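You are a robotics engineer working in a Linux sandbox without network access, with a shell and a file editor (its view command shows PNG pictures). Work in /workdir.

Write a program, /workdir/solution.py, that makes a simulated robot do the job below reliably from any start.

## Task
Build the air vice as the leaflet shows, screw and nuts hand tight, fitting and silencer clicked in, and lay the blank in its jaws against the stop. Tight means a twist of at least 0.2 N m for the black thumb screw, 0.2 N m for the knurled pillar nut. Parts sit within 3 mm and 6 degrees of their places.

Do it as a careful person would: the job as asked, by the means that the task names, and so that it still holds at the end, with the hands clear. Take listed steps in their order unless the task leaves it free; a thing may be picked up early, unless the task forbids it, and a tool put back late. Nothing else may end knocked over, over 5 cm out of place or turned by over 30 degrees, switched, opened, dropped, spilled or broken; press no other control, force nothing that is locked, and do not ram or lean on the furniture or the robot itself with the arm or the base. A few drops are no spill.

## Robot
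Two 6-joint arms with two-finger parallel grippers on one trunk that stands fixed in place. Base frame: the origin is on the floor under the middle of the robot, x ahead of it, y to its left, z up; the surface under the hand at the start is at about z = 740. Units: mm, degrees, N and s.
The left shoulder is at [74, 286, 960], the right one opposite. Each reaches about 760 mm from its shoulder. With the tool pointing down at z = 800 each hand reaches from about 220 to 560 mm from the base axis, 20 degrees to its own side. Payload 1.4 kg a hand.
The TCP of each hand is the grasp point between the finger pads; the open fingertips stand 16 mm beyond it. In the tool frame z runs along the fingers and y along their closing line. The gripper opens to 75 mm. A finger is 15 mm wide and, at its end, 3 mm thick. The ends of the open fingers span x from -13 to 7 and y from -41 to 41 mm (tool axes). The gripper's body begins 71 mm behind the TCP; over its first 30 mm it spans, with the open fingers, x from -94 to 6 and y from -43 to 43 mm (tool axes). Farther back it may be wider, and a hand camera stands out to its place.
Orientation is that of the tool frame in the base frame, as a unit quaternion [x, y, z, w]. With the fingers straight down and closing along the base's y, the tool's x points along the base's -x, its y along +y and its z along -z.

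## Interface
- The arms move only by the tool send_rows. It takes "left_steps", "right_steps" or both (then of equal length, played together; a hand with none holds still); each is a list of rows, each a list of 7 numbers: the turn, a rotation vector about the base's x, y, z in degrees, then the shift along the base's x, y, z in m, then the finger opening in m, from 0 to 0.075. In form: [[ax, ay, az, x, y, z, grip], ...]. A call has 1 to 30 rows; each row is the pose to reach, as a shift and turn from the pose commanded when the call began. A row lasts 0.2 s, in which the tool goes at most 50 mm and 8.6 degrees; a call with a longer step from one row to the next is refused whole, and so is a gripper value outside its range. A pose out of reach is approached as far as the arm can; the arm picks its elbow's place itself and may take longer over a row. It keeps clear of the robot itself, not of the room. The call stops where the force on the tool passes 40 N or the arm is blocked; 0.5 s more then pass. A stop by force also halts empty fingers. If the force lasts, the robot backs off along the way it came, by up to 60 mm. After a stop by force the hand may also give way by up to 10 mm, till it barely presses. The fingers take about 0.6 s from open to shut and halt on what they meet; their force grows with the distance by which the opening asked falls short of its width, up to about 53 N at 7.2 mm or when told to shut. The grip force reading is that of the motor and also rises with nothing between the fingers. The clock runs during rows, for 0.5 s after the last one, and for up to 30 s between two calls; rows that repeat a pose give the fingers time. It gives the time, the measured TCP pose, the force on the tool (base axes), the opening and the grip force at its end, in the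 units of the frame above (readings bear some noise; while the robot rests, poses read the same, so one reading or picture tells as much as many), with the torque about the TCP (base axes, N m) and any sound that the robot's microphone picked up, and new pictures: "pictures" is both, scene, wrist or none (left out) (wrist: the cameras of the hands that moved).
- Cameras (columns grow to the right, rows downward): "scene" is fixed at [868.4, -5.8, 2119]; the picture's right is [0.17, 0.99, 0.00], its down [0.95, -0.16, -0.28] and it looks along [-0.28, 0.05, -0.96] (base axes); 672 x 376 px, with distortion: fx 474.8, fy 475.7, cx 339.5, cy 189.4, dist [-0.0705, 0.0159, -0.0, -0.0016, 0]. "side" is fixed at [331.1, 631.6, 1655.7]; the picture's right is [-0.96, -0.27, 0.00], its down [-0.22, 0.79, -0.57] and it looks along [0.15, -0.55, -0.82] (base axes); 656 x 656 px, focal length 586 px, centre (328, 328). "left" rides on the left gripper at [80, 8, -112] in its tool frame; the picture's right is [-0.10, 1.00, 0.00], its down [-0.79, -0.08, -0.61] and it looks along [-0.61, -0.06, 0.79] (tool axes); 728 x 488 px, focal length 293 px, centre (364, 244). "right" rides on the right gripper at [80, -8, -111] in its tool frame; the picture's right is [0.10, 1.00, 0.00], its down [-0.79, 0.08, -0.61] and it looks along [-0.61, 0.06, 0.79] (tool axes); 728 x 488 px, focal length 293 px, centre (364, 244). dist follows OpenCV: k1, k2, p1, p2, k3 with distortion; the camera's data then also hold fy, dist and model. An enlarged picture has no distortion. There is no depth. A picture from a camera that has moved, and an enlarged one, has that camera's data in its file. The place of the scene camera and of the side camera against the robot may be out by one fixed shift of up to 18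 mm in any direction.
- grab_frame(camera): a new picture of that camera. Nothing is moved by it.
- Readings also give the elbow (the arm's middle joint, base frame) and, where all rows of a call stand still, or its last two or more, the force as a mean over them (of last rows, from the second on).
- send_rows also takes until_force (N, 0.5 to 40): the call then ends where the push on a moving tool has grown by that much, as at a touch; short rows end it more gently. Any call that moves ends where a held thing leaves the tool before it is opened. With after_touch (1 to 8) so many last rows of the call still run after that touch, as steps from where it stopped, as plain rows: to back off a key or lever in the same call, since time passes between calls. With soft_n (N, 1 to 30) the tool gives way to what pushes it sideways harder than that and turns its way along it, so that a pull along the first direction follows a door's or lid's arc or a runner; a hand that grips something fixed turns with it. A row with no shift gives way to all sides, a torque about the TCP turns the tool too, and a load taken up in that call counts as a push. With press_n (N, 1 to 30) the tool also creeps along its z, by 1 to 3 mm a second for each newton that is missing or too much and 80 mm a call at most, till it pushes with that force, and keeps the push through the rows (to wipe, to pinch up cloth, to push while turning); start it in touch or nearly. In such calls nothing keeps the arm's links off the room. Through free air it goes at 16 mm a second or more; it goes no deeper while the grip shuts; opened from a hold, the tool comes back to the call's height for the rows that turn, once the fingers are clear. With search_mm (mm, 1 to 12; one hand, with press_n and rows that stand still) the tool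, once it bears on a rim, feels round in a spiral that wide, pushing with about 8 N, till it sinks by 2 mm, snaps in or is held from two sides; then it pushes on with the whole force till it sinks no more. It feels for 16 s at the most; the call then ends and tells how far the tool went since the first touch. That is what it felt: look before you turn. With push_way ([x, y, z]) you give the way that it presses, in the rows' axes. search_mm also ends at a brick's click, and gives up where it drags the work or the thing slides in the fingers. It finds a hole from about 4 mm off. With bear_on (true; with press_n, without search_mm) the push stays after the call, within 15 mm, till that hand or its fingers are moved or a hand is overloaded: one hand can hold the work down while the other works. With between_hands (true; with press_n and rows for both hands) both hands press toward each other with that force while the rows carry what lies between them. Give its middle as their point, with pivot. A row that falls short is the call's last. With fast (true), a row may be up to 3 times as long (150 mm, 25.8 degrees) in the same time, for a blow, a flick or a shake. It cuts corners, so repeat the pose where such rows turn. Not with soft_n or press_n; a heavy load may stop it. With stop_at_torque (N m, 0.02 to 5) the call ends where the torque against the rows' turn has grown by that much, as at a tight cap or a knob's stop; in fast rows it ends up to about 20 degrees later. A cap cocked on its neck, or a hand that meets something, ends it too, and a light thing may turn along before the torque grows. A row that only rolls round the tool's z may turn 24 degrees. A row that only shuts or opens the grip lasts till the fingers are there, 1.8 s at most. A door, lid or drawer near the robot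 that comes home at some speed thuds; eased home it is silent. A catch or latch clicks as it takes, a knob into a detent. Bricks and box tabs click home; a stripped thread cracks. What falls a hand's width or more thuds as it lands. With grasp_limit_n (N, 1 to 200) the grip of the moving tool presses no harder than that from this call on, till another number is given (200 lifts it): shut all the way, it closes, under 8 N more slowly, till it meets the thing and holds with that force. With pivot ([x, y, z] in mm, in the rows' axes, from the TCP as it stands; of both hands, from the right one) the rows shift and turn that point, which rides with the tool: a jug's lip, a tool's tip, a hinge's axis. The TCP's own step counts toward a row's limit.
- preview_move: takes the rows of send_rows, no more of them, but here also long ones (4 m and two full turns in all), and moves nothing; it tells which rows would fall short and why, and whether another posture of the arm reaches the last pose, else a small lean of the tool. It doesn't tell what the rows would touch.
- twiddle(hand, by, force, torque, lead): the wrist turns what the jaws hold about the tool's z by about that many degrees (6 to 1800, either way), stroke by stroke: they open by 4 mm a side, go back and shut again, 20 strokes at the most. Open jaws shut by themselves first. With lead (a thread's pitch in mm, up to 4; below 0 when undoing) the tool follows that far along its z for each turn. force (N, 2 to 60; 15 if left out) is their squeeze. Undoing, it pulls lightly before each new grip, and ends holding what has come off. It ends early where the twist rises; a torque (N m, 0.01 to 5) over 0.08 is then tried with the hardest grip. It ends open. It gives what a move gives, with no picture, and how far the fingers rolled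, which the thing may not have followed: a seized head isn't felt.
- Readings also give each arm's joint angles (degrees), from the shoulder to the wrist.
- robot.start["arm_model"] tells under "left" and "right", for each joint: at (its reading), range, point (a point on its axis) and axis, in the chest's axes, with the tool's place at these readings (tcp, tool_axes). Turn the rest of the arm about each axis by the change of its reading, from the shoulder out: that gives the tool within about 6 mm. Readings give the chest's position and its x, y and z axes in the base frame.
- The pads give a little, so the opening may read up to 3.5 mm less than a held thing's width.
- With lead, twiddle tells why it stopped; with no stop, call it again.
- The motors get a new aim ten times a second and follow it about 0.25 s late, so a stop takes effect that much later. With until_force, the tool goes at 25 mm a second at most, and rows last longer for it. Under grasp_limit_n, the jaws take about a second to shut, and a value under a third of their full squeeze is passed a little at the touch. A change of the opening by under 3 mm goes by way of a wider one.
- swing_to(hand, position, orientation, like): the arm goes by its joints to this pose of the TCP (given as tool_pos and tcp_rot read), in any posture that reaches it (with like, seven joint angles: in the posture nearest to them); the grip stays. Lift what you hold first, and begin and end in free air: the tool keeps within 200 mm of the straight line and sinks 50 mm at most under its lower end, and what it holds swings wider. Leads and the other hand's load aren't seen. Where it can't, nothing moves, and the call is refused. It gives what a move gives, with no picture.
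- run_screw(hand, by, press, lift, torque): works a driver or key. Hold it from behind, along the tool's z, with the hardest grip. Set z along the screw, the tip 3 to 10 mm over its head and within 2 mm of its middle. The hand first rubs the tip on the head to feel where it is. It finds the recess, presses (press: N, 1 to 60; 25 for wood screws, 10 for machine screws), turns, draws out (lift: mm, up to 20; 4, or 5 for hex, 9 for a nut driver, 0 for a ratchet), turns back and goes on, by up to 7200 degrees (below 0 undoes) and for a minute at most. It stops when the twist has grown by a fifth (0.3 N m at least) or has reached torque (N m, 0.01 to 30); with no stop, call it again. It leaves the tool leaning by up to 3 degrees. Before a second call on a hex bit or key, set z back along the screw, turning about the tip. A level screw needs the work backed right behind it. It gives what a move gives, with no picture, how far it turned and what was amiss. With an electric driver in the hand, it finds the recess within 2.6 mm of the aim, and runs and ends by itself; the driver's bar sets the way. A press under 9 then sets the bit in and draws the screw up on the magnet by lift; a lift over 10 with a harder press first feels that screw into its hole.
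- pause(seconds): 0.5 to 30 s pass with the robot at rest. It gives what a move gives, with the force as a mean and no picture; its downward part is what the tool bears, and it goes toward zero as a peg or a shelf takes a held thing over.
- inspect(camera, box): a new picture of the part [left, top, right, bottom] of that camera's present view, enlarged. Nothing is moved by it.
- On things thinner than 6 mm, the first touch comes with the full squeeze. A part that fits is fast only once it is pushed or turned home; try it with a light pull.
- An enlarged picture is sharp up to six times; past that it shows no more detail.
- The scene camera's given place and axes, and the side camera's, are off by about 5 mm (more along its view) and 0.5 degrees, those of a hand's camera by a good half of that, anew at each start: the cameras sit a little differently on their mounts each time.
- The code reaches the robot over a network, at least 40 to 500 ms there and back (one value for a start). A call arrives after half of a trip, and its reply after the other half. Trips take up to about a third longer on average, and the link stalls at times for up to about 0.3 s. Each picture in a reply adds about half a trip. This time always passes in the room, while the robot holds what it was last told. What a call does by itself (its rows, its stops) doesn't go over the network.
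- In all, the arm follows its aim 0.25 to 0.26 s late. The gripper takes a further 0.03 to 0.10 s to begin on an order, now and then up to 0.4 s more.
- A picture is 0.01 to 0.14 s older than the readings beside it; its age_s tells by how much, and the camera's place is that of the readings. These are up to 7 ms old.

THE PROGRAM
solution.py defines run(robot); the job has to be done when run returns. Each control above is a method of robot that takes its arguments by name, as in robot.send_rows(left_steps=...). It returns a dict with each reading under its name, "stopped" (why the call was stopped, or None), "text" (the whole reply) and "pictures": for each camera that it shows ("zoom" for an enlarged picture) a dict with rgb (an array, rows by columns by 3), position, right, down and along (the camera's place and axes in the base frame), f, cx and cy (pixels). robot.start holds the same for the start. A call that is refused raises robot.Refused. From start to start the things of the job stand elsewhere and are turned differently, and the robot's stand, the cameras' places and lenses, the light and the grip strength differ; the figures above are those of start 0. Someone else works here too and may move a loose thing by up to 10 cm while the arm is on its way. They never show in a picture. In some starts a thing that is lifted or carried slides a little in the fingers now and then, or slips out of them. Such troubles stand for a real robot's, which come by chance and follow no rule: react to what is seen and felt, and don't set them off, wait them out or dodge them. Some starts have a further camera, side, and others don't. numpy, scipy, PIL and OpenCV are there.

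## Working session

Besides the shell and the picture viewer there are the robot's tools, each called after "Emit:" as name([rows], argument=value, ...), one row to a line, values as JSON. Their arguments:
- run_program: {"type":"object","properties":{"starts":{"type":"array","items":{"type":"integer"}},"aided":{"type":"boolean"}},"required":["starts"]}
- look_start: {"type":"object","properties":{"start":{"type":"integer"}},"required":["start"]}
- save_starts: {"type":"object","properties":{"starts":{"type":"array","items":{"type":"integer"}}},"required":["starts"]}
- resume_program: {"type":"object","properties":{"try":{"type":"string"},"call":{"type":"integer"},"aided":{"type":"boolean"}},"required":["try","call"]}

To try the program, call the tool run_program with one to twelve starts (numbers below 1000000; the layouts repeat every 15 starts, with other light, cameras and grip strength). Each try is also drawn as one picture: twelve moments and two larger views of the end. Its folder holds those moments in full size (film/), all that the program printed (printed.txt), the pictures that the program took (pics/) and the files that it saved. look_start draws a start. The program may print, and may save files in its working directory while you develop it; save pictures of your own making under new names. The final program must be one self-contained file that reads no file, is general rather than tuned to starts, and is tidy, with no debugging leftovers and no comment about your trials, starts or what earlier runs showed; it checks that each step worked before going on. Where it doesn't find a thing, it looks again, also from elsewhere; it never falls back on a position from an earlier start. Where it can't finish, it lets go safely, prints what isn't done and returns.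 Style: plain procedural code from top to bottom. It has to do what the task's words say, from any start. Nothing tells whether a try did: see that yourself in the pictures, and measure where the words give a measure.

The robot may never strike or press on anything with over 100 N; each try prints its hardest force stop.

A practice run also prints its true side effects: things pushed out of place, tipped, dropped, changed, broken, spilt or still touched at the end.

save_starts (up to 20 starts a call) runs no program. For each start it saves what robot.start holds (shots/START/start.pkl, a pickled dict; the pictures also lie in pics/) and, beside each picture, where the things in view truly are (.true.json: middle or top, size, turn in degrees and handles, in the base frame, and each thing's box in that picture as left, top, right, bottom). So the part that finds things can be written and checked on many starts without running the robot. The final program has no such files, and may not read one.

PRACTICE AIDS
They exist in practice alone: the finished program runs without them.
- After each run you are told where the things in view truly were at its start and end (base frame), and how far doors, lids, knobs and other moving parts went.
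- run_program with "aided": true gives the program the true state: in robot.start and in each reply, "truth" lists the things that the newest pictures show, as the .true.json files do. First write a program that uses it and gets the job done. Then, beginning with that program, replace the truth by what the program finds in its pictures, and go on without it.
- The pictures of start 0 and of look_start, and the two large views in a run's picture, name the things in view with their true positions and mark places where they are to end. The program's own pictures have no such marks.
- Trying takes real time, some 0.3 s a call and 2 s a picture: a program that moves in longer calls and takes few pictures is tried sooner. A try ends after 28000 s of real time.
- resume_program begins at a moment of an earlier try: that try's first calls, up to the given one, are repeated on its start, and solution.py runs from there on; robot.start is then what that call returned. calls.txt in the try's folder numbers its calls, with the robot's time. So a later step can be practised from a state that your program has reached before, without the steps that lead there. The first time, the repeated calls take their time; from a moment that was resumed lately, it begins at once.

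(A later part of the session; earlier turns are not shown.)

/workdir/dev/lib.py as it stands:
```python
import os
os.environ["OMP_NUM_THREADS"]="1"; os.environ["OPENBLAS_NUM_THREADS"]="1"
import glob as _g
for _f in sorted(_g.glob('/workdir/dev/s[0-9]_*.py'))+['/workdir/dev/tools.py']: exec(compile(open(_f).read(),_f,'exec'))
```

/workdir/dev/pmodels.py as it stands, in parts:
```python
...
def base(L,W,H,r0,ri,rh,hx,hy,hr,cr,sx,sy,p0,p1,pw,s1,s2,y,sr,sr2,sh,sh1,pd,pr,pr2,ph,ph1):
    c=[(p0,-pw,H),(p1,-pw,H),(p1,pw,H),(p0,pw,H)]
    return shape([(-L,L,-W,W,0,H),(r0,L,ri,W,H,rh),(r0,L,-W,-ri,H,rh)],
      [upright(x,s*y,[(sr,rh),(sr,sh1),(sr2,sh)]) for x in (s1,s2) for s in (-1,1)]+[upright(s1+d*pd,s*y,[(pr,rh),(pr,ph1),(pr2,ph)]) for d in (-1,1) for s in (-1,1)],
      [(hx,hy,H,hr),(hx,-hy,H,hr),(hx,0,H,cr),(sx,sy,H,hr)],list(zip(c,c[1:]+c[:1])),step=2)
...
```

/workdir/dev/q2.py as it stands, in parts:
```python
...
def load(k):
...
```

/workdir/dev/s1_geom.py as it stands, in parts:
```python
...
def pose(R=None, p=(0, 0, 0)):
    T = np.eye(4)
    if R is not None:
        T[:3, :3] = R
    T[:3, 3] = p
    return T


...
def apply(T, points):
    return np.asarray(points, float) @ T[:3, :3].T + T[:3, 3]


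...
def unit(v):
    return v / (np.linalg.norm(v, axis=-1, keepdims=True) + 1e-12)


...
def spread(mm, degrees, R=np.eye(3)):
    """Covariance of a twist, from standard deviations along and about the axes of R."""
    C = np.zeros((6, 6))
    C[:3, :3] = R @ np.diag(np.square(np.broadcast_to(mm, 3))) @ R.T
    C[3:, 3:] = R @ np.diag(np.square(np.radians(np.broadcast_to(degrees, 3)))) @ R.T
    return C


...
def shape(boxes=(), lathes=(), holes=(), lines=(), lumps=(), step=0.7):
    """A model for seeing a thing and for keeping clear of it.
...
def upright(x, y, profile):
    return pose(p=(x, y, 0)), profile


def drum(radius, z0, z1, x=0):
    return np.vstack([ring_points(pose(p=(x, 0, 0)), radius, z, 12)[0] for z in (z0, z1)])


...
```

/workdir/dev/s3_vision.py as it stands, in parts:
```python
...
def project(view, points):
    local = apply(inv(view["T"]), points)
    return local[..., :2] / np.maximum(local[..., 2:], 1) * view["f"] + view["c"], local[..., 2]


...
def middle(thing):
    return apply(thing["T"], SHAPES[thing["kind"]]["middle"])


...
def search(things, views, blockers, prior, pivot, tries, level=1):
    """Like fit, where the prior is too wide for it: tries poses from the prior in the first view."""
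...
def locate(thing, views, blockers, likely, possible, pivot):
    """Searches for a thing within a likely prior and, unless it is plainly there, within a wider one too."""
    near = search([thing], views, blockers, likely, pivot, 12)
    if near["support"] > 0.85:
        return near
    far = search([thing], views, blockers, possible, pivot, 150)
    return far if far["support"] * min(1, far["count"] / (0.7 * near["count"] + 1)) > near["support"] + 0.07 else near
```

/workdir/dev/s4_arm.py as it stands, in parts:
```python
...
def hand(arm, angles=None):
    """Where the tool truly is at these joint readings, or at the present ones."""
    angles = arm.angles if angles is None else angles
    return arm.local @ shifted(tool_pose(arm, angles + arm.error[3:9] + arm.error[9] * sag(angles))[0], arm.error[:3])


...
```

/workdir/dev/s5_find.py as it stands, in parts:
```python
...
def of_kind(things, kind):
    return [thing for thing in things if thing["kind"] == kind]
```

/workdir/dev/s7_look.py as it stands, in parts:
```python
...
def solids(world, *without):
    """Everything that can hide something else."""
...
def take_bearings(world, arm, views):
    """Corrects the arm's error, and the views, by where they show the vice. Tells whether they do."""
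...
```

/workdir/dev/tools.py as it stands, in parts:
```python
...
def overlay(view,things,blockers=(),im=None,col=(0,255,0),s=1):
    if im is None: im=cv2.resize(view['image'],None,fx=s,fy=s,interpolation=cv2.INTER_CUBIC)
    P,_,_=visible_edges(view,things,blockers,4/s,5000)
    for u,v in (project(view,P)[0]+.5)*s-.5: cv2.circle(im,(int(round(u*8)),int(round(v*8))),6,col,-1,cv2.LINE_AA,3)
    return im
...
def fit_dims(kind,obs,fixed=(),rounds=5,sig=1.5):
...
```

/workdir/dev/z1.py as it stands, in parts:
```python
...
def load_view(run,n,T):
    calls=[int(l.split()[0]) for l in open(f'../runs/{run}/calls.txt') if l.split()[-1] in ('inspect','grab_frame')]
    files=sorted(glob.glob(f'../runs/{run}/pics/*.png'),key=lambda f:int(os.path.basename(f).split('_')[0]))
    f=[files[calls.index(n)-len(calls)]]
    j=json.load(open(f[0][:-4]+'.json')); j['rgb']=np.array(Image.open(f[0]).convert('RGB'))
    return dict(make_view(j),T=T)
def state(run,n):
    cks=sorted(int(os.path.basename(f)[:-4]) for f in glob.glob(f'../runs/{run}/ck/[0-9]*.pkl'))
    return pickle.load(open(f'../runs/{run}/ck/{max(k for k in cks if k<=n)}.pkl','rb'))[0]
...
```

View /workdir/v/m.png

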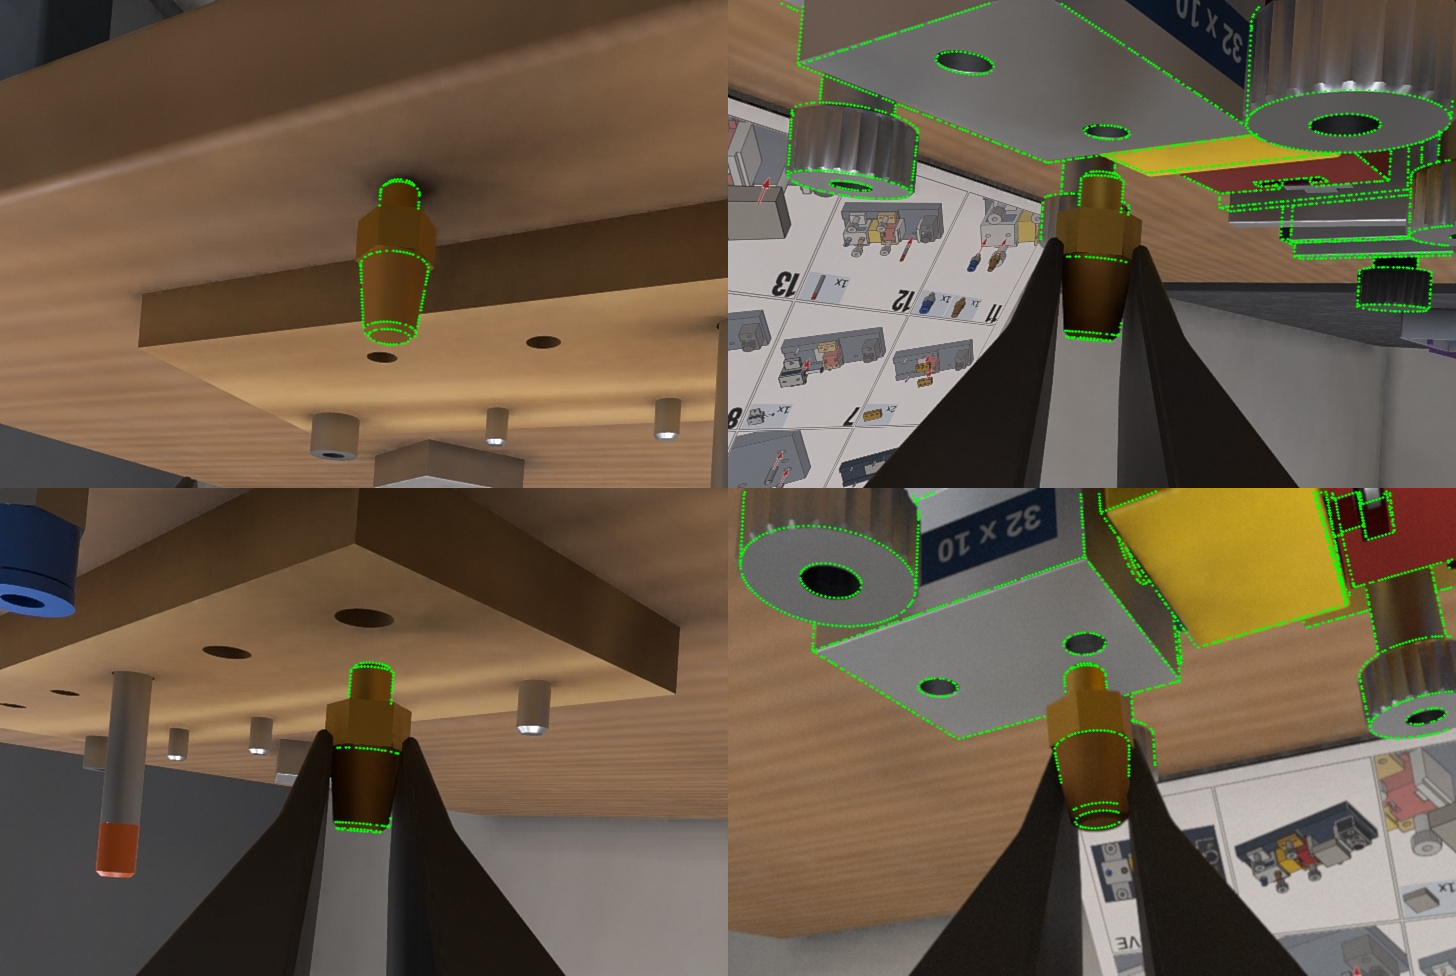

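```bash
cd /workdir; cat dev/s7_look.py
```

```text
# ---------------------------------------------------------------- looking

def hand_shapes(arm):
    T, (swing, shoulder, elbow) = hand(arm), arm.angles[:3]
    upper = pose(rz(swing), arm.shoulder + arm.error[:3]) @ pose(ry(shoulder), (OFFSET, 0, 0))
    return [dict(kind="finger", T=T @ pose(p=(0, arm.opening / 2, 0)), grown=1.0),
            dict(kind="thumb", T=T @ pose(p=(0, -arm.opening / 2, 0)), grown=1.0), dict(kind="palm", T=T),
            dict(kind="limb", T=upper), dict(kind="limb", T=upper @ pose(ry(elbow - CROOK), UP * UPPER_ARM))]


def solids(world, *without):
    """Everything that can hide something else."""
    found = list(world.things)
    for arm in world.arms:
        found += hand_shapes(arm) if not arm.parked else []
        if arm.held:
            arm.held["T"] = hand(arm) @ arm.held["in_hand"]
            found.append(arm.held)
    return [solid for solid in found if not any(solid is other for other in without)]


def pixels_in(picture, view, points):
    """Where points show in a camera's whole picture, distortion and all."""
    offsets = project(view, points)[0] - view["c"]
    k1, k2 = picture["dist"][:2] if picture.get("dist") is not None else (0, 0)
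    r2 = np.minimum(np.square(offsets / view["f"]).sum(1, keepdims=True), 1.5)
    return view["c"] + offsets * (1 + k1 * r2 + k2 * r2 ** 2)


def enlarged(world, camera, size, centre, zoom):
    half = size / zoom / 2
    centre = np.clip(centre, half, size - half)
    box = np.rint(np.r_[centre - half, centre + half]).astype(int).tolist()
    return world.robot.inspect(camera=camera, box=box)["pictures"]["zoom"]


def camera_view(world, camera, T, points=None, most=6.0):
    """A new view from a camera at pose T, enlarged to the points if there are any."""
    if points is None:
        picture = world.robot.grab_frame(camera=camera)["pictures"][camera]
    else:
        picture = world.robot.start["pictures"][camera]
        whole = dict(make_view(picture), T=T)
        at = pixels_in(picture, whole, points).clip(0, whole["size"])
        zoom = np.clip((whole["size"] / (np.ptp(at, axis=0) + 1)).min(), 1.2, most)
        picture = enlarged(world, camera, whole["size"], (at.min(0) + at.max(0)) / 2, zoom)
    return dict(make_view(picture), T=T)


def hand_view(world, arm, points=None):
    return camera_view(world, arm.name, hand(arm) @ arm.camera, points, 2.6)


def around(thing, margin):
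    """The corners of a box around a thing."""
    corners = apply(thing["T"], SHAPES[thing["kind"]]["corners"])
    return np.array(list(itertools.product(*zip(corners.min(0) - margin, corners.max(0) + margin))))


def mount_camera(world, arm):
    """Finds how the hand camera sits on the hand, from how it sees the open fingers."""
    view = make_view(world.robot.start["pictures"][arm.name], inv(tool_pose(arm, arm.angles)[0]))
    fingers = [dict(kind=kind, T=pose(p=(0, side * OPEN / 2, 0))) for kind, side in (("finger", 1), ("thumb", -1))]
    result = search(fingers, [view], [], spread(3, 0.3), view["T"][:3, 3], 12, 0)
    arm.camera = inv(result["X"]) @ view["T"] if result["support"] > 0.5 else view["T"]


def vice(world):
    return [world.base] + [thing for thing in world.things if thing.get("home")]


def follow_vice(world):
    """Notes how the vice has slid on the table, from a new view of the scene camera, which it gives."""
    view = camera_view(world, "scene", world.cameras["scene"], around(world.base, 25))
    parts = vice(world)
    result = search(parts, [view], solids(world, *parts), spread((4, 4, 0.01), (0.01, 0.01, 1)), middle(world.base), 4)
    trace("vice", result["support"], result["count"], pose_twist(result["X"], middle(world.base)) * DEG)
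    if result["support"] < 0.45 - 20 / (result["count"] + 1):
        raise Trouble("the vice is not where it was")
    for thing in parts if result["support"] * result["count"] > 120 else ():
        thing["T"] = result["X"] @ thing["T"]
    return view


def take_bearings(world, arm, views):
    """Corrects the arm's error, and the views, by where they show the vice. Tells whether they do."""
    arm.local, before = np.eye(4), hand(arm)
    T, J = hand(arm), tool_pose(arm, arm.angles)[1]
    H = np.c_[np.eye(6, 3), J, J @ sag(arm.angles)]
    noise = spread(0.7, 0.15) * max(stretch(arm.angles), 1) ** 3 + 0.15 ** 2 * np.outer(J[:, 0], J[:, 0])
    prior = H @ arm.doubt @ H.T + 4 * noise
    for view in views:
        view["T"] = T @ arm.camera
    tries = 48 if np.trace(prior[3:, 3:]) > np.radians(1.5) ** 2 else 4
    result = search(vice(world), views, solids(world, *vice(world)), prior, T[:3, 3], tries)
    seen = result["support"] > 0.5 and result["count"] > 60
    if seen:
        twist = pose_twist(inv(result["X"]), T[:3, 3])
        gain = arm.doubt @ H.T @ np.linalg.inv(H @ arm.doubt @ H.T + noise + np.linalg.pinv(result["known"]))
        arm.error = arm.error + gain @ twist
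        arm.doubt = 1.03 * (arm.doubt - gain @ H @ arm.doubt)
    arm.local = (inv(result["X"]) @ T if seen else before) @ inv(hand(arm))
    for view in views:
        view["T"] = hand(arm) @ arm.camera
    trace("bearings", arm.name, result["support"], result["count"], pose_twist(inv(result["X"]), T[:3, 3]) * DEG, arm.error)
    return seen


def find_vice(world, arm, *views):
    """Notes where the vice is and where the hand is against it. Gives the scene camera's view of it."""
    view = follow_vice(world)
    if not take_bearings(world, arm, [hand_view(world, arm), *views]):
        raise Trouble("the %s hand's camera does not find the vice" % arm.name)
    return view


def use(world, arm):
    for other in world.arms:
        if other is not arm:
            park(world, other)


def outlooks(world, arm, centre, distances, spots):
    """Tool poses in free air from which the hand camera has centre at one of the spots of its picture."""
    poses = []
    for turn, tilt, distance, spot in itertools.product(range(-90, 91, 30), (-30, -10, 10, 35), distances, spots):
        R = rz(bearing(arm, centre) + turn) @ ry(-tilt) @ DOWN
        poses.append(pose(R, centre - R @ apply(arm.camera, distance * unit(np.r_[spot, 1]))))
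    poses = np.array(poses)
    clear = lift_needed(widened(height_map(world), 30), poses, hand_points(OPEN, OPEN)) < -35
    return poses[clear & (readings_for(arm, poses)[1] > 8)]


def calibrate(world, arm):
    """Measures the arm's error by looking at the base from the postures that tell most about it."""
    use(world, arm)
    centre, seen = middle(world.base), 0
    poses = outlooks(world, arm, centre, (260, 340, 420), ((0, 0), (-0.4, 0), (0.4, 0), (0, -0.4), (0, 0.4)))
    choices = [(T, np.c_[np.eye(6, 3), tool_pose(arm, angles)[1], np.zeros(6)] / max(stretch(angles), 1) ** 1.5)
               for T, angles in zip(poses, reaching(arm, poses))]
    for _ in range(min(10, len(choices))):
        gains = [np.linalg.det(H @ arm.doubt @ H.T + spread(1, 0.2)) for _, H in choices]
        near = [np.linalg.norm(T[:3, 3] - centre) for T, _ in choices]
        travel(world, arm, choices.pop(np.argmax(gains / np.power(near, 2)) if seen else np.argmin(near))[0])
        seen += take_bearings(world, arm, [hand_view(world, arm, around(world.base, 10 if seen > 2 else 50))])
        if seen == 5:
            return
    raise Trouble("the %s hand's camera does not find the base" % arm.name)


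def viewpoints(world, centre):
    """Takes a hand camera close to a point, from one side and then from another. Yields its arm at each."""
    arm = min(world.arms, key=lambda arm: abs(np.linalg.norm(centre - arm.shoulder) - 450) + 40 * arm.parked)
    use(world, arm)
    poses = outlooks(world, arm, centre, (210, 260, 330, 420), ((0, -0.45), (0, 0)))
    eyes = (poses @ arm.camera)[:, :3, 3] - centre
    costs = np.linalg.norm(eyes, axis=1) / 300 - np.minimum(unit(eyes)[:, 2], 0.92)
    for _ in poses[:2]:
        travel(world, arm, poses[costs.argmin()], OPEN)
        yield arm
        costs = costs + 3 * np.maximum(unit(eyes) @ unit(eyes[costs.argmin()]), 0.72)


def clash(thing, other):
    """The share of a thing that would lie in the solid of another."""
    model = SHAPES[thing["kind"]]
    body = apply(thing["T"], np.vstack([0.6 * piece + 0.4 * centre for piece, centre in zip(model["pieces"], model["centres"])]))
    within, local = inside(body, other, -1), apply(inv(other["T"]), body)
    for x, y, _, radius in SHAPES[other["kind"]]["holes"]:
        within &= np.linalg.norm(local[:, :2] - (x, y), axis=1) > radius + 1
    return within.mean()


def discount(view, thing, things):
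    """Weakens a known thing's edges in the view's coarse maps."""
    X = search([thing], [view], things, spread(2, 0.5), middle(thing), 1)["X"]
    weights = np.ones(edge_maps(view, 2).shape[1:], np.float32)
    for pixel in project(view, apply(X, visible_edges(view, [thing], things, 4.0, 9999)[0]))[0] / 4:
        cv2.circle(weights, np.rint(pixel).astype(int), 3, 0.2, -1)
    edge_maps(view, 2)[:] = edge_maps(view, 2) * weights


def identify(views, things, kinds, centre):
    """The thing of those kinds that the views show best near centre, in whatever pose, besides the known things."""
    grid, guesses = np.mgrid[-24:25:1.5, -24:25:1.5, -21:22:3].reshape(3, -1).T + centre, []
    for thing in things:
        if np.linalg.norm(middle(thing) - centre) < SHAPES[thing["kind"]]["radius"] + 40:
            grid = grid[~inside(grid, thing, -1) | (grid[:, 2] == grid[:, 2].max())]
            for view in views:
                discount(view, thing, things)
    shifts = [np.rint((project(view, grid)[0] - project(view, centre)[0]) / 4 + 45).clip(0, 90).astype(int) for view in views]
    for kind in kinds:
        tilts = [resting(kind, ry(tilt)) for tilt in range(0, 181, 15)] if kind in ROUND else rests(kind)
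        for rest in tilts:
            for turn in range(0, 360, 360 if kind in ROUND and abs(rest[2, 2]) > 0.99 else 12):
                thing = dict(kind=kind, T=pose(rz(turn)) @ rest)
                scores = -1.0 * (grid[:, 2] < TABLE + middle(thing)[2] - 6)
                thing["T"] = shifted(thing["T"], centre - middle(thing))
                for view, shift in zip(views, shifts):
                    match = edge_scores(view, *visible_edges(view, [thing], [], 6.0, 80)[:2], 2, 45)
                    scores += (0.2 * match + cv2.dilate(match, np.ones((5, 5))))[shift[:, 1], shift[:, 0]]
                guesses.append((scores.max(), dict(thing, T=shifted(thing["T"], grid[scores.argmax()] - centre))))
    found = []
    for score, thing in sorted(guesses, key=lambda guess: -guess[0])[:14]:
        slips = [search([thing], [view], things, spread(2.5, 0.01), middle(thing), 1)["X"] for view in views]
        agreeing = [dict(view, T=inv(X) @ view["T"]) for view, X in zip(views, slips)]
        thing["T"] = fit([thing], agreeing, things, spread(3, 8), middle(thing), 2.5, most=200)["X"] @ thing["T"]
        fits = [fit([thing], [view], things, spread(1.5, 1), middle(thing), 1.5, most=200) for view in agreeing]
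        thing["T"] = shifted(thing["T"], np.mean([pose_twist(X, middle(thing))[:3] for X in slips], axis=0))
        whole = [len(visible_edges(view, [thing], [], most=200)[0]) for view in views]
        clear = np.mean([f["support"] * min(1, f["count"] / max(0.5 * count, 60)) for f, count in zip(fits, whole)])
        found.append(dict(thing, clear=clear - 0.6 * sum(clash(thing, other) for other in things), doubt=1.5))
    return max(found, key=lambda thing: thing["clear"])


def examine(world, centre, kinds):
    """Looks closely at a place, and adds the thing of those kinds that is there. Tells whether there is one."""
    box = centre + (30 + max(SHAPES[kind]["radius"] for kind in kinds)) * np.vstack([np.eye(3), -np.eye(3)])
    views = [hand_view(world, arm, box) for arm in viewpoints(world, centre)]
    if not views:
        return False
    thing = identify(views, world.things, kinds, centre)
    trace("examine", kinds, centre.round(), thing["kind"], thing["clear"], middle(thing).round(), lean(thing["T"]))
    for view in views:
        trace_view("examine", view, [thing], world.things)
    axis, ray = thing["T"][:3, 2], sum(unit(view["T"][:3, 3] - centre) for view in views)
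    if abs(axis[2]) > 0.996:
        thing["T"] = about(turn_onto(axis, UP * np.sign(axis[2])), middle(thing)) @ thing["T"]
    for gap in around(thing, 0)[0, 2] - np.array([TABLE, TABLE + RACK_TOP]):
        thing["T"] = shifted(thing["T"], -ray / ray[2] * gap * (abs(gap) < 6))
    world.things += [thing] if thing["clear"] > 0.58 else []
    return thing["clear"] > 0.58


def missing(world):
    return [kind for kind, number in KINDS.items() if len(of_kind(world.things, kind)) < number]


def seek(world):
    """Examines the odd spots of the view from above while parts are missing, those last that have shown nothing before."""
    heights = widened(height_map(world), 6).clip(TABLE, TABLE + 60)
    levels = [(pixel, heights[cells(on_level(world.top, pixel, TABLE + 25))]) for pixel in odd_spots(world.top, world.things, world.table)]
    spots = [on_level(world.top, pixel, max(level + 5, TABLE + 18)) for pixel, level in levels]
    for spot in sorted(spots, key=lambda spot: sum(np.linalg.norm(spot - other) < 15 for other in world.barren)):
        if set(missing(world)) - {"spacer"} and not examine(world, spot, missing(world)):
            world.barren.append(spot)


def overview(world, camera, area, zoom):
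    """A view from above on area (x0, x1, y0, y1), joined from enlarged pictures of a fixed camera."""
    picture = world.robot.grab_frame(camera=camera)["pictures"][camera]
    whole = make_view(picture)
    whole["T"] = world.cameras.setdefault(camera, whole["T"])
    spots = np.array(list(itertools.product(np.arange(*area[:2], 15), np.arange(*area[2:], 15), [TABLE + 10])))
    at = pixels_in(picture, whole, spots)
    at, tile, views = at[(at > 0).all(1) & (at < whole["size"]).all(1)], whole["size"] / zoom * 0.94, [whole]
    for v in np.arange(at[:, 1].min(initial=9999), at[:, 1].max(initial=0), tile[1]):
        row = at[np.abs(at[:, 1] - v - tile[1] / 2) <= tile[1] / 2 + 1, 0]
        for u in np.arange(row.min(), row.max() + 0.1, tile[0]):
            views.append(dict(make_view(enlarged(world, camera, whole["size"], (u, v) + tile / 2, zoom)), T=whole["T"]))
    top = overhead(views, area)
    table_top(top)
    return top


def find_parts(world):
    """Adds the standing parts that the view from above shows and that aren't known yet."""
    for rounds, least in ((False, 0.95), (True, 1.1)):
        find(world.top, world.things, {kind: n for kind, n in KINDS.items() if (kind in ROUND) == rounds}, least, world.ghosts)


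def survey(world):
    """Finds the table, the things on it and the beam that bears the arms, with the scene camera."""
    whole = make_view(world.robot.grab_frame(camera="scene")["pictures"]["scene"])
    world.table = table_top(overhead([whole], (100, 1100, -950, 950), 1.0))
    low, high = world.table.min(0), world.table.max(0)
    world.area = (low[0] - 25, low[0] + 540, max(low[1], -760), min(high[1], 760))
    world.top = top = overview(world, "scene", world.area, 4)
    find(top, world.things, dict(base=1), 0.6)
    if not world.things:
        raise Trouble("the base is not to be seen")
    world.base = base = world.things[0]
    base["T"] = fit([base], [top], [], spread(20, (0.01, 0.01, 1)), middle(base), 4)["X"] @ base["T"]
    top["T"], world.cameras["scene"] = (shifted(T, UP * (TABLE - base["T"][2, 3])) for T in (top["T"], world.cameras["scene"]))
    base.update(T=pose(rz(heading(base["T"])), (*base["T"][:2, 3], TABLE)), doubt=0)
    beam = [dict(kind="beam", T=np.eye(4))]
    result = search(beam, [dict(whole, T=world.cameras["scene"])], [], spread((14, 14, 2.5), 0.5), middle(beam[0]), 12, 0)
    world.things += moved(beam, result["X"]) if result["support"] > 0.45 else beam
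    find(top, world.things, dict(leaflet=1, rack=1), 0.5)
    find_parts(world)
    trace_view("survey", top, world.things)


def wake(world):
    """Clears the arms from the table, finds the things on it and calibrates the arms."""
    take(world, world.robot.start)
    for arm in world.arms:
        mount_camera(world, arm)
    for arm in world.arms:
        swing_aside(world, arm)
    survey(world)
    left, right = world.arms
    calibrate(world, right)
    left.error[:3], left.doubt[:3, :3] = right.error[:3], right.doubt[:3, :3] + np.eye(3) * 9
    calibrate(world, left)
    seek(world)
```

```bash
cd /workdir/dev; cat > y4.py <<'E'
exec(open('z1.py').read().split("if __name__")[0])
import collections
rows=collections.defaultdict(list)
for run in sys.argv[1:]:
    L=open(f'../runs/{run}/log.txt').read().split('\n'); cur=None
    def flush():
        if not cur or not cur['p'] or not cur['final']: return
        n=cur['p'][0][0]
        try: w=state(run,n)
        except Exception as e: return
        arm=[a for a in w.arms if a.held]
        if not arm: return
        arm=arm[0]; T=hand(arm); ray=unit(apply(T,arm.held['in_hand'][:3,3])-(T@arm.camera)[:3,3])@w.base['T'][:3,:3]
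        u=unit(ray[:2]); v=np.array([-u[1],u[0]]); o=cur['p'][-1][1]
        dh=[h for h in cur['h'][:-1] if h is not None]
        rows[arm.held['kind']].append('%s/%s%d e%d n%d (%.1f,%.1f)%s'%(run[:3]+run[9:],arm.name[0],n,np.degrees(np.arcsin(-ray[2])),len(cur['p']),o[:2]@u,o[:2]@v,' dh%.1f'%np.mean(dh) if dh else '') if len(cur['p'])>2 else 'e%d:%d'%(np.degrees(np.arcsin(-ray[2])),len(cur['p'])))
    for l in L:
        m=re.match(r'\[(\d+) .*?\] +(\w+) (.*)',l)
        if not m: continue
        if m[2]=='site': flush(); cur=dict(final=m[3].startswith('True'),p=[],h=[])
        if m[2]=='peck' and cur: cur['p'].append((int(m[1]),np.array(re.search(r'\[(.*?)\]',m[3])[1].split(),float))); cur['h'].append(None)
        if m[2]=='height' and cur and cur['h']: a=m[3].split(); cur['h'][-1]=float(a[0])-float(a[2])
    flush()
for k,v in rows.items():
    print(k,len(v),' '.join(x for x in v if x[0]=='e'))
    for x in v:
        if x[0]!='e': print('    ',x)
E
python3 y4.py $(cd ../runs; ls -d 040* 041* 046* 032*) | cut -c1-330
```

```text
dowel 32 e60:1 e38:1 e42:1 e60:2 e70:1 e69:1 e61:2 e60:1 e73:1 e68:1 e34:1 e11:1 e68:1 e58:1 e70:1 e73:2 e64:1 e59:1 e61:1 e60:2 e73:1 e68:1 e34:1 e23:1 e32:1 e11:2 e33:1 e65:1 e54:1 e60:1
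     04149/l74 e11 n4 (0.5,1.3) dh-0.3
     04616/r82 e11 n3 (-0.7,0.1) dh0.4
fixed 16 e59:1 e41:1 e51:1 e51:1 e40:1 e32:1 e49:1 e41:1 e49:1 e60:1 e41:1 e33:1 e31:1 e33:1 e41:1 e62:1
screw 16 e65:1 e15:1 e66:1 e14:1 e74:1 e68:1 e76:1 e65:1 e65:1 e72:2 e39:1 e38:1 e46:1
     04034/l214 e24 n12 (1.4,1.2) dh-27.9
     04616/l143 e27 n3 (-0.3,-0.2) dh0.2
     04626/r215 e32 n6 (0.6,-0.3) dh-0.2
slider 20 e50:1 e42:1 e69:1 e40:1 e67:2 e67:1 e67:1 e67:1 e67:1 e40:2 e32:1 e22:1 e31:1 e12:1 e42:1
     03222/l339 e32 n20 (-0.2,1.6) dh1.6
     03222/l428 e33 n4 (-0.5,-0.1) dh1.3
     04039/l216 e41 n4 (-0.4,0.7) dh1.1
     04141/l172 e44 n3 (0.3,-1.4) dh0.6
     04626/r320 e60 n4 (0.5,1.0) dh1.2
keeper 28 e30:2 e38:1 e21:1 e38:1 e22:1 e50:2 e32:1 e38:1 e29:1 e37:1 e32:1 e12:1 e20:1 e47:1 e23:1 e47:1 e32:1 e38:1 e23:1 e40:1 e10:1 e29:1 e20:1 e37:1 e22:1 e38:1 e21:1 e47:1
cylinder 14 e62:1 e31:1 e28:1 e17:1 e19:1 e18:1 e63:2 e28:1 e18:1 e19:1 e19:1 e11:1 e63:1
     03222/r509 e28 n3 (-0.0,-1.3) dh0.3
nut 56 e61:1 e61:1 e61:1 e61:1 e31:1 e22:1 e32:1 e39:1 e40:1 e32:1 e32:1 e36:1 e31:1 e27:1 e26:1 e34:1 e35:1 e30:1 e28:1 e40:1 e36:1 e27:1 e22:1 e35:1 e39:1 e31:1 e35:1 e34:1 e62:1 e61:1 e62:1 e86:1 e31:1 e26:1 e26:1 e86:1 e23:1 e19:1 e39:1 e30:1 e16:1 e19:1 e32:1 e40:1 e21:1 e14:1 e22:1 e31:1 e31:1 e26:1 e13:1 e23:1 e62:1 e61:1
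soft 26 e62:1 e48:1 e61:1 e48:1 e45:1 e26:1 e61:1 e25:1 e42:1 e50:1 e41:1 e33:1 e28:1 e57:1 e42:1 e27:1 e15:1 e42:1 e32:1 e33:1 e38:1 e32:1 e40:1 e61:1 e49:1
     04625/l719 e40 n4 (1.1,-0.5) dh1.1
guard 13 e26:1 e43:1 e35:1 e18:1 e36:1 e35:1 e35:1 e35:1 e38:1 e8:1 e25:1 e38:1 e35:1
silencer 17 e60:2 e60:1 e25:1 e22:1 e59:1 e31:1 e26:1
     03229/r617 e-11 n5 (-2.3,0.6) dh-0.1
     04030/r919 e-2 n5 (-0.4,-0.1) dh-3.2
     04039/l761 e28 n4 (1.3,0.7) dh0.1
     04141/r582 e59 n4 (-1.8,1.9) dh5.3
     04145/r791 e75 n3 (-0.9,1.0) dh-1.4
     04149/r1002 e22 n13 (-2.9,-0.6) dh2.2
     04616/r945 e24 n3 (-2.1,0.1) dh2.2
     04619/r1022 e13 n20 (2.1,1.2) dh1.7
     04625/l822 e31 n4 (-1.5,0.3) dh1.6
     04626/r742 e58 n6 (-0.4,1.7) dh3.3
fitting 12 e60:1 e29:1 e40:1 e34:1 e34:1 e37:1 e29:1 e12:1 e30:1 e19:1 e29:1 e83:1
pin 12 e64:1 e44:1 e39:1 e36:1 e43:1 e38:1 e39:1 e17:1 e39:1 e64:1
     04149/r1074 e30 n20 (2.0,-0.1) dh3.6
     04619/l1172 e33 n7 (1.5,-0.5) dh0.3
blank 31 e31:1 e50:2 e41:1 e38:1 e38:1 e38:1 e41:2 e40:1 e48:1 e40:1 e39:1 e39:1 e39:1 e39:1 e39:1 e39:1 e40:1 e39:1 e39:1 e39:1 e11:1 e30:1 e31:1 e39:1 e40:1
     04619/l1240 e29 n20 (1.0,1.9) dh1.0
     04619/l1323 e29 n20 (0.7,1.8) dh1.1
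     04619/l1406 e29 n20 (0.3,1.7) dh1.3
     04619/l1489 e29 n20 (1.0,2.4) dh1.0
     04619/l1572 e29 n20 (0.8,2.0) dh1.2
     04619/l1655 e29 n20 (1.5,1.1) dh1.1
```

```bash
cd /workdir/dev; sed -n 150,259p s3_vision.py; grep -n "silencer" pmodels.py | cut -c1-250; grep -n "^PM\|import" lib.py pmodels.py | head
```

```text
    scales = [view["f"] / np.linalg.norm(apply(X, pivot) - view["T"][:3, 3]) for view in views]
    stages = int(np.clip(np.ceil(np.log2(reach * max(scales) / 2)), 1, 5))
    for stage in range(stages + 1):
        if stage in (0, stages - 1):
            seen = [visible_edges(view, moved(things, X), blockers, most=most) for view in views]
            seen_at = X
        data = []
        for view, scale, (points, directions, doubts) in zip(views, scales, seen):
            if len(points) > 3:
                since = X @ inv(seen_at)
                width = 2.0 if stage == stages else max(reach * scale / 2 ** stage, 2.5)
                at, normals = edge_normals(view, apply(since, points), directions @ since[:3, :3].T)
                slack = doubts * view["f"] / project(view, points)[1]
                data.append((view, apply(inv(seen_at), points), at, normals, np.hypot(width / 2, slack), slack,
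                             *edges_across(view, at, normals, width + min(2 * slack.max(), 5))))
        for _ in range(4):
            known, pull, found, count = np.zeros((6, 6)), np.zeros(6), 0.0, 0
            for view, points, at, normals, width, slack, offsets, strength in data:
                points = apply(X, points)
                now, depth = project(view, points)
                miss = offsets - ((now - at) * normals).sum(1)[:, None]
                weights = strength * np.exp(-0.5 * (miss / width[:, None]) ** 2)
                total = weights.sum(1)
                error = (weights ** 2 * miss).sum(1) / ((weights ** 2).sum(1) + 1e-12)
                push = np.c_[normals * view["f"], -((now - view["c"]) * normals).sum(1)] / depth[:, None]
                push = push @ view["T"][:3, :3].T
                J = np.c_[push, np.cross(points - apply(X, pivot), push)]
                trust = total ** 2 / (total ** 2 + 0.08) / (0.6 * width ** 3 + 12 * slack ** 2)
                known += J.T @ (J * trust[:, None])
                pull += J.T @ (trust * error)
                found += np.minimum(weights.max(1) * 1.4, 1).sum()
                count += len(points)
            twist = np.linalg.solve(known + stiffness, pull - stiffness @ pose_twist(X, pivot))
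            X = twist_pose(twist, apply(X, pivot)) @ X
    twist = pose_twist(X, pivot)
    odd = max(twist @ stiffness @ twist - 16, 0)
    return dict(X=X, known=known, support=found / max(count, 1) - 0.006 * odd, count=count)


def edge_maps(view, level):
    """Eight maps (0 to 255) of how clearly an edge of each direction runs close by each pixel."""
    if ("edges", level) not in view["cache"]:
        image = halved(view, level).astype(np.float32)
        image = cv2.GaussianBlur(image, (0, 0), 0.7) - 0.9 * cv2.GaussianBlur(image, (0, 0), 2.2)
        gx, gy = cv2.Sobel(image, -1, 1, 0), cv2.Sobel(image, -1, 0, 1)
        xx, yy, xy = (cv2.transform(g, np.ones((1, 3))) for g in (gx * gx, gy * gy, gx * gy))
        energy = np.hypot(xx - yy, 2 * xy) + 1e-6
        clear = energy / (energy + (3.2 * view_grain(view) / 1.6 ** level + 7) ** 2)
        clear *= energy > 0.25 * cv2.dilate(energy, np.ones((5, 5), np.uint8))
        cosine, sine = (xx - yy) / energy, 2 * xy / energy
        maps = []
        for angle in np.arange(8) * np.pi / 4:
            match = np.clip((cosine * float(np.cos(angle)) + sine * float(np.sin(angle)) - 0.55) * 3, 0, 1)
            near = cv2.GaussianBlur(cv2.dilate(match * clear, np.ones((3, 3), np.uint8)), (0, 0), 1.0)
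            maps.append(np.clip(near - 0.6 * cv2.blur(near, (21, 21)), 0, 1) * 255)
        view["cache"]["edges", level] = np.array(maps, np.uint8)
    return view["cache"]["edges", level]


def edge_scores(view, points, directions, level, reach):
    """How well the edge points match the picture for each shift (in pixels of that level)."""
    stride = len(points) // 200 + 1
    at, normals = edge_normals(view, points[::stride], directions[::stride])
    channels = np.rint(np.arctan2(normals[:, 1], normals[:, 0]) * 8 / np.pi).astype(int) % 8
    maps, total = edge_maps(view, level), np.zeros((2 * reach + 1,) * 2, np.uint16)
    for channel, (u, v) in zip(channels, np.rint(at / 2 ** level - reach).astype(int).tolist()):
        u0, u1, v0, v1 = max(u, 0), min(u + len(total), maps.shape[2]), max(v, 0), min(v + len(total), maps.shape[1])
        if u0 < u1 and v0 < v1:
            total[v0 - v:v1 - v, u0 - u:u1 - u] += maps[channel, v0:v1, u0:u1]
    return total / (255 * len(at))


def search(things, views, blockers, prior, pivot, tries, level=1):
    """Like fit, where the prior is too wide for it: tries poses from the prior in the first view."""
    view, random = views[0], np.random.default_rng(1)
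    points, directions, _ = visible_edges(view, things, blockers, 4.0, 200)
    if len(points) < 8:
        return dict(X=np.eye(4), known=np.zeros((6, 6)), support=0.0, count=0)
    centre = points[np.linalg.norm(points - np.median(points, axis=0), axis=1).argmin()]
    home, depth = project(view, centre)
    H = np.array([project(view, apply(twist_pose(1e-3 * e, pivot), centre))[0] - home for e in np.eye(6)]).T * 1e3
    in_picture = H @ prior @ H.T
    gain = prior @ H.T @ np.linalg.inv(in_picture)
    reach = int(min(3.2 * np.sqrt(np.linalg.eigvalsh(in_picture).max()), 220) / 2 ** level) + 2
    shifts = (np.mgrid[-reach:reach + 1, -reach:reach + 1][::-1].transpose(1, 2, 0)) * 2 ** level
    unlikely = 0.004 * ((shifts @ np.linalg.inv(in_picture)) * shifts).sum(2)
    guesses = []
    for i in range(tries):
        twist = np.linalg.cholesky(prior) @ random.standard_normal(6) * (i > 0)
        twist -= gain @ H @ twist
        X = twist_pose(twist, pivot)
        scores = edge_scores(view, apply(X, points), directions @ X[:3, :3].T, level, reach) - unlikely
        aim = project(view, apply(X, centre))[0] + shifts.reshape(-1, 2)[scores.argmax()]
        for _ in range(2):
            twist += gain @ (aim - project(view, apply(twist_pose(twist, pivot), centre))[0])
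        guesses.append((scores.max(), twist_pose(twist, pivot)))
    guesses.sort(key=lambda guess: -guess[0])
    fits = [fit(things, views, blockers, prior, pivot, 5 * 2 ** level * depth / view["f"], X, 250)
            for _, X in guesses[:1 + tries // 12]]
    best = max(fits, key=lambda f: f["support"] * min(1, f["count"] / (0.6 * len(points))))
    return fit(things, views, blockers, prior, pivot, 3 * depth / view["f"], best["X"])


def locate(thing, views, blockers, likely, possible, pivot):
    """Searches for a thing within a likely prior and, unless it is plainly there, within a wider one too."""
    near = search([thing], views, blockers, likely, pivot, 12)
    if near["support"] > 0.85:
        return near
    far = search([thing], views, blockers, possible, pivot, 150)
    return far if far["support"] * min(1, far["count"] / (0.7 * near["count"] + 1)) > near["support"] + 0.07 else near
52:def silencer(r0,c,r,h1,a,h2,R,R2,H,R3,c3):
lib.py:1:import os
lib.py:3:import glob as _g
pmodels.py:1:PM={}
pmodels.py:63:import json,os
```

```bash
cd /workdir/dev; cat > y5.py <<'E'
exec(open('z1.py').read().split("if __name")[0])
import lib
lib.trace=lambda *a:None
obs=[];held=[]
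for run in sys.argv[1:]:
    last=None
    for l in open(f'../runs/{run}/log.txt'):
        m=re.match(r'\[(\d+) .*?\] (HOME\? silencer|held fitting|HOME\? fitting|held silencer)',l)
        if 'bearings' in l: b=int(l[1:].split()[0])
        if not m or int(m[1])==last or b!=int(m[1]): continue
        last=n=int(m[1]); w=state(run,n); arm=[a for a in w.arms if not a.parked][0]
        try: vs=[load_view(run,n,None),load_view(run,n-2,None)]
        except Exception as e: continue
        if not take_bearings(w,arm,vs): continue
        if m[2]=='held silencer':
            s=solids(w,arm.held); held.append((run,n,vs[1],arm.held,s,hand(arm))); continue
        th=of_kind(w.things,'silencer')[0]; cyl=of_kind(w.things,'cylinder')[0]
        r=fit([cyl],vs,solids(w,cyl),spread(1,1),middle(cyl),2)
        T=r['X']@cyl['T']@pose(p=(-18,0,34))
        obs.append(dict(views=[dict(vs[1],cache={})],T=T,mean=T,prior=spread(1.5,4),blockers=solids(w,th),name=(run,n)))
pickle.dump((obs,held),open('/tmp/sil.pkl','wb')); print(len(obs),len(held))
E
python3 y5.py $(cd ../runs; ls -d 040* 041* 046*) ; python3 - <<'E'
from lib import *
import lib
obs,held=pickle.load(open('/tmp/sil.pkl','rb'))
def f(r1,z1,r2,z2,r3,z3): return shape(lathes=[STEM, upright(0, 0, [(r1,z1), (r2,z2), (r3,z3)])], lumps=[drum(7.8, 8, 16)])
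lib.PM={'silencer':(f,dict(r1=6.8,z1=16.1,r2=5.3,z2=29,r3=4.2,z3=30))}
fit_dims('silencer',obs,rounds=4)
ims=[]
for o in obs[:16]:
    v=o['views'][0]; th=dict(kind='silencer',T=o['T']); im=overlay(v,[th],o['blockers'],s=2); c=(project(v,middle(th))[0]*2).astype(int)
    im=cv2.copyMakeBorder(im,300,300,300,300,0); c=c.clip(0,[1456,976])+300; ims.append(im[c[1]-170:c[1]+170,c[0]-150:c[0]+150])
while len(ims)<16: ims.append(ims[0]*0)
cv2.imwrite('../v/m.png',np.vstack([np.hstack(ims[i:i+4]) for i in range(0,16,4)])[...,::-1])
E
```

```text
29 24
silencer r1=6.85 z1=16.44 r2=5.17 z2=30.65 r3=5.18 z3=30.66 | rms,found [0.49 0.82]
```

View /workdir/v/m.png

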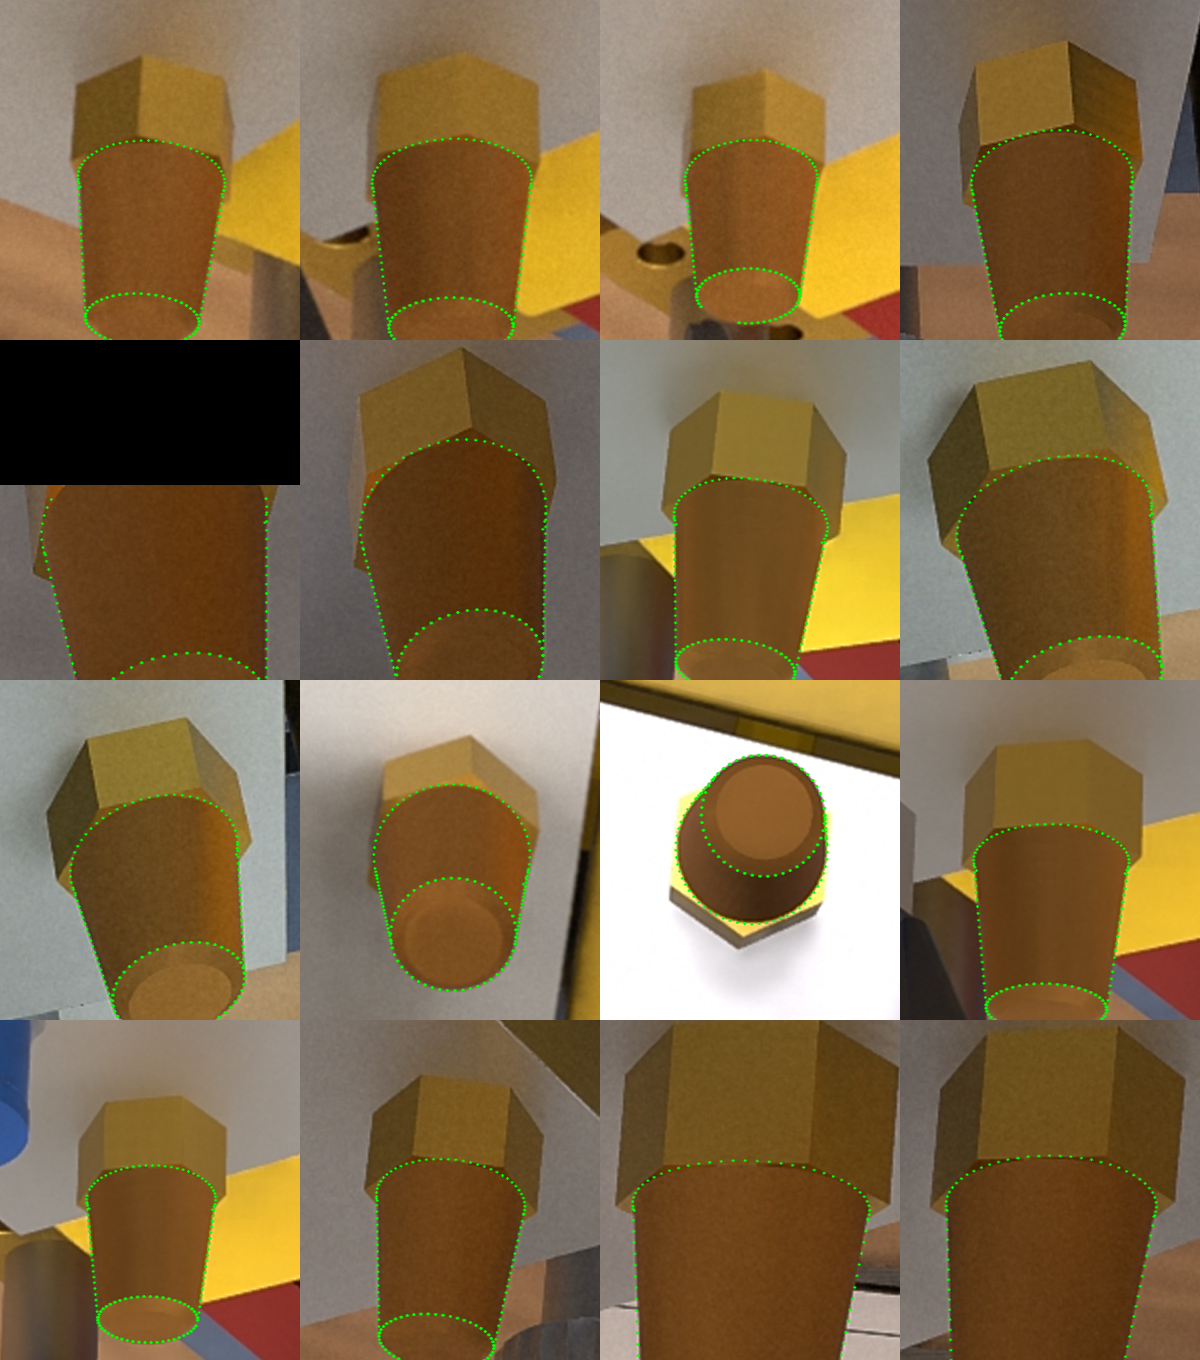

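```bash
cd /workdir/dev; python3 - <<'E'
from lib import *
import lib
obs,held=pickle.load(open('/tmp/sil.pkl','rb'))
old=SHAPES['silencer']
def f(r1,z1,r2,z2,r3,z3): return shape(lathes=[STEM, upright(0, 0, [(r1,z1), (r2,z2), (r3,z3)])], lumps=[drum(7.8, 8, 16)])
lib.PM={'silencer':(f,dict(r1=6.85,z1=16.2,r2=5.2,z2=30.6,r3=4.0,z3=32))}
fit_dims('silencer',obs,rounds=4)
new=f(6.9,16,5.2,30.5,4,31.9)
for run,n,v,th,s,T in held:
    out=[]
    for S in (old,new):
        SHAPES['silencer']=S
        r=locate(th,[v],s,spread((2.5, 0.8, 2.5), (1.5, 4, 1.5), T[:3, :3]),spread((6, 2, 6), (6, 15, 15), T[:3, :3]), apply(T, PAD))
        out+= [r['support'],np.linalg.norm((r['X']@th['T']-v['T'])[:3,3])]
    print(run,n,'%.2f %.2f  depth %+.1f'%(out[0],out[2],out[3]-out[1]))
E
```

```text
silencer r1=6.87 z1=16.13 r2=5.21 z2=30.10 r3=4.06 z3=31.20 | rms,found [0.45 0.76]
040_start30 918 0.84 0.86  depth -0.6
040_start30 938 0.82 0.78  depth -7.4
040_start36 829 0.66 0.73  depth +6.1
040_start39 760 0.74 0.73  depth +7.3
041_start38 681 0.67 0.81  depth +6.0
041_start41 581 0.57 0.66  depth +2.4
041_start41 593 0.54 0.64  depth +2.7
041_start41 630 0.75 0.84  depth +2.2
041_start45 790 0.97 0.99  depth -0.6
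041_start49 1001 0.67 0.73  depth +8.2
041_start49 1013 0.71 0.64  depth +1.5
041_start49 1025 0.71 0.65  depth +1.4
041_start49 1037 0.68 0.65  depth -2.2
046_start16 944 0.75 0.75  depth -2.4
046_start19 1021 0.69 0.88  depth +8.0
046_start19 1033 0.71 0.90  depth +8.1
046_start19 1045 0.71 0.90  depth +8.1
046_start19 1057 0.69 0.91  depth +8.1
046_start19 1069 0.69 0.89  depth +8.1
046_start19 1133 0.75 0.77  depth +5.8
046_start25 805 0.73 0.82  depth +3.4
046_start25 821 0.68 0.77  depth +6.4
046_start26 741 0.68 0.77  depth +3.7
046_start26 753 0.65 0.72  depth +3.3
```

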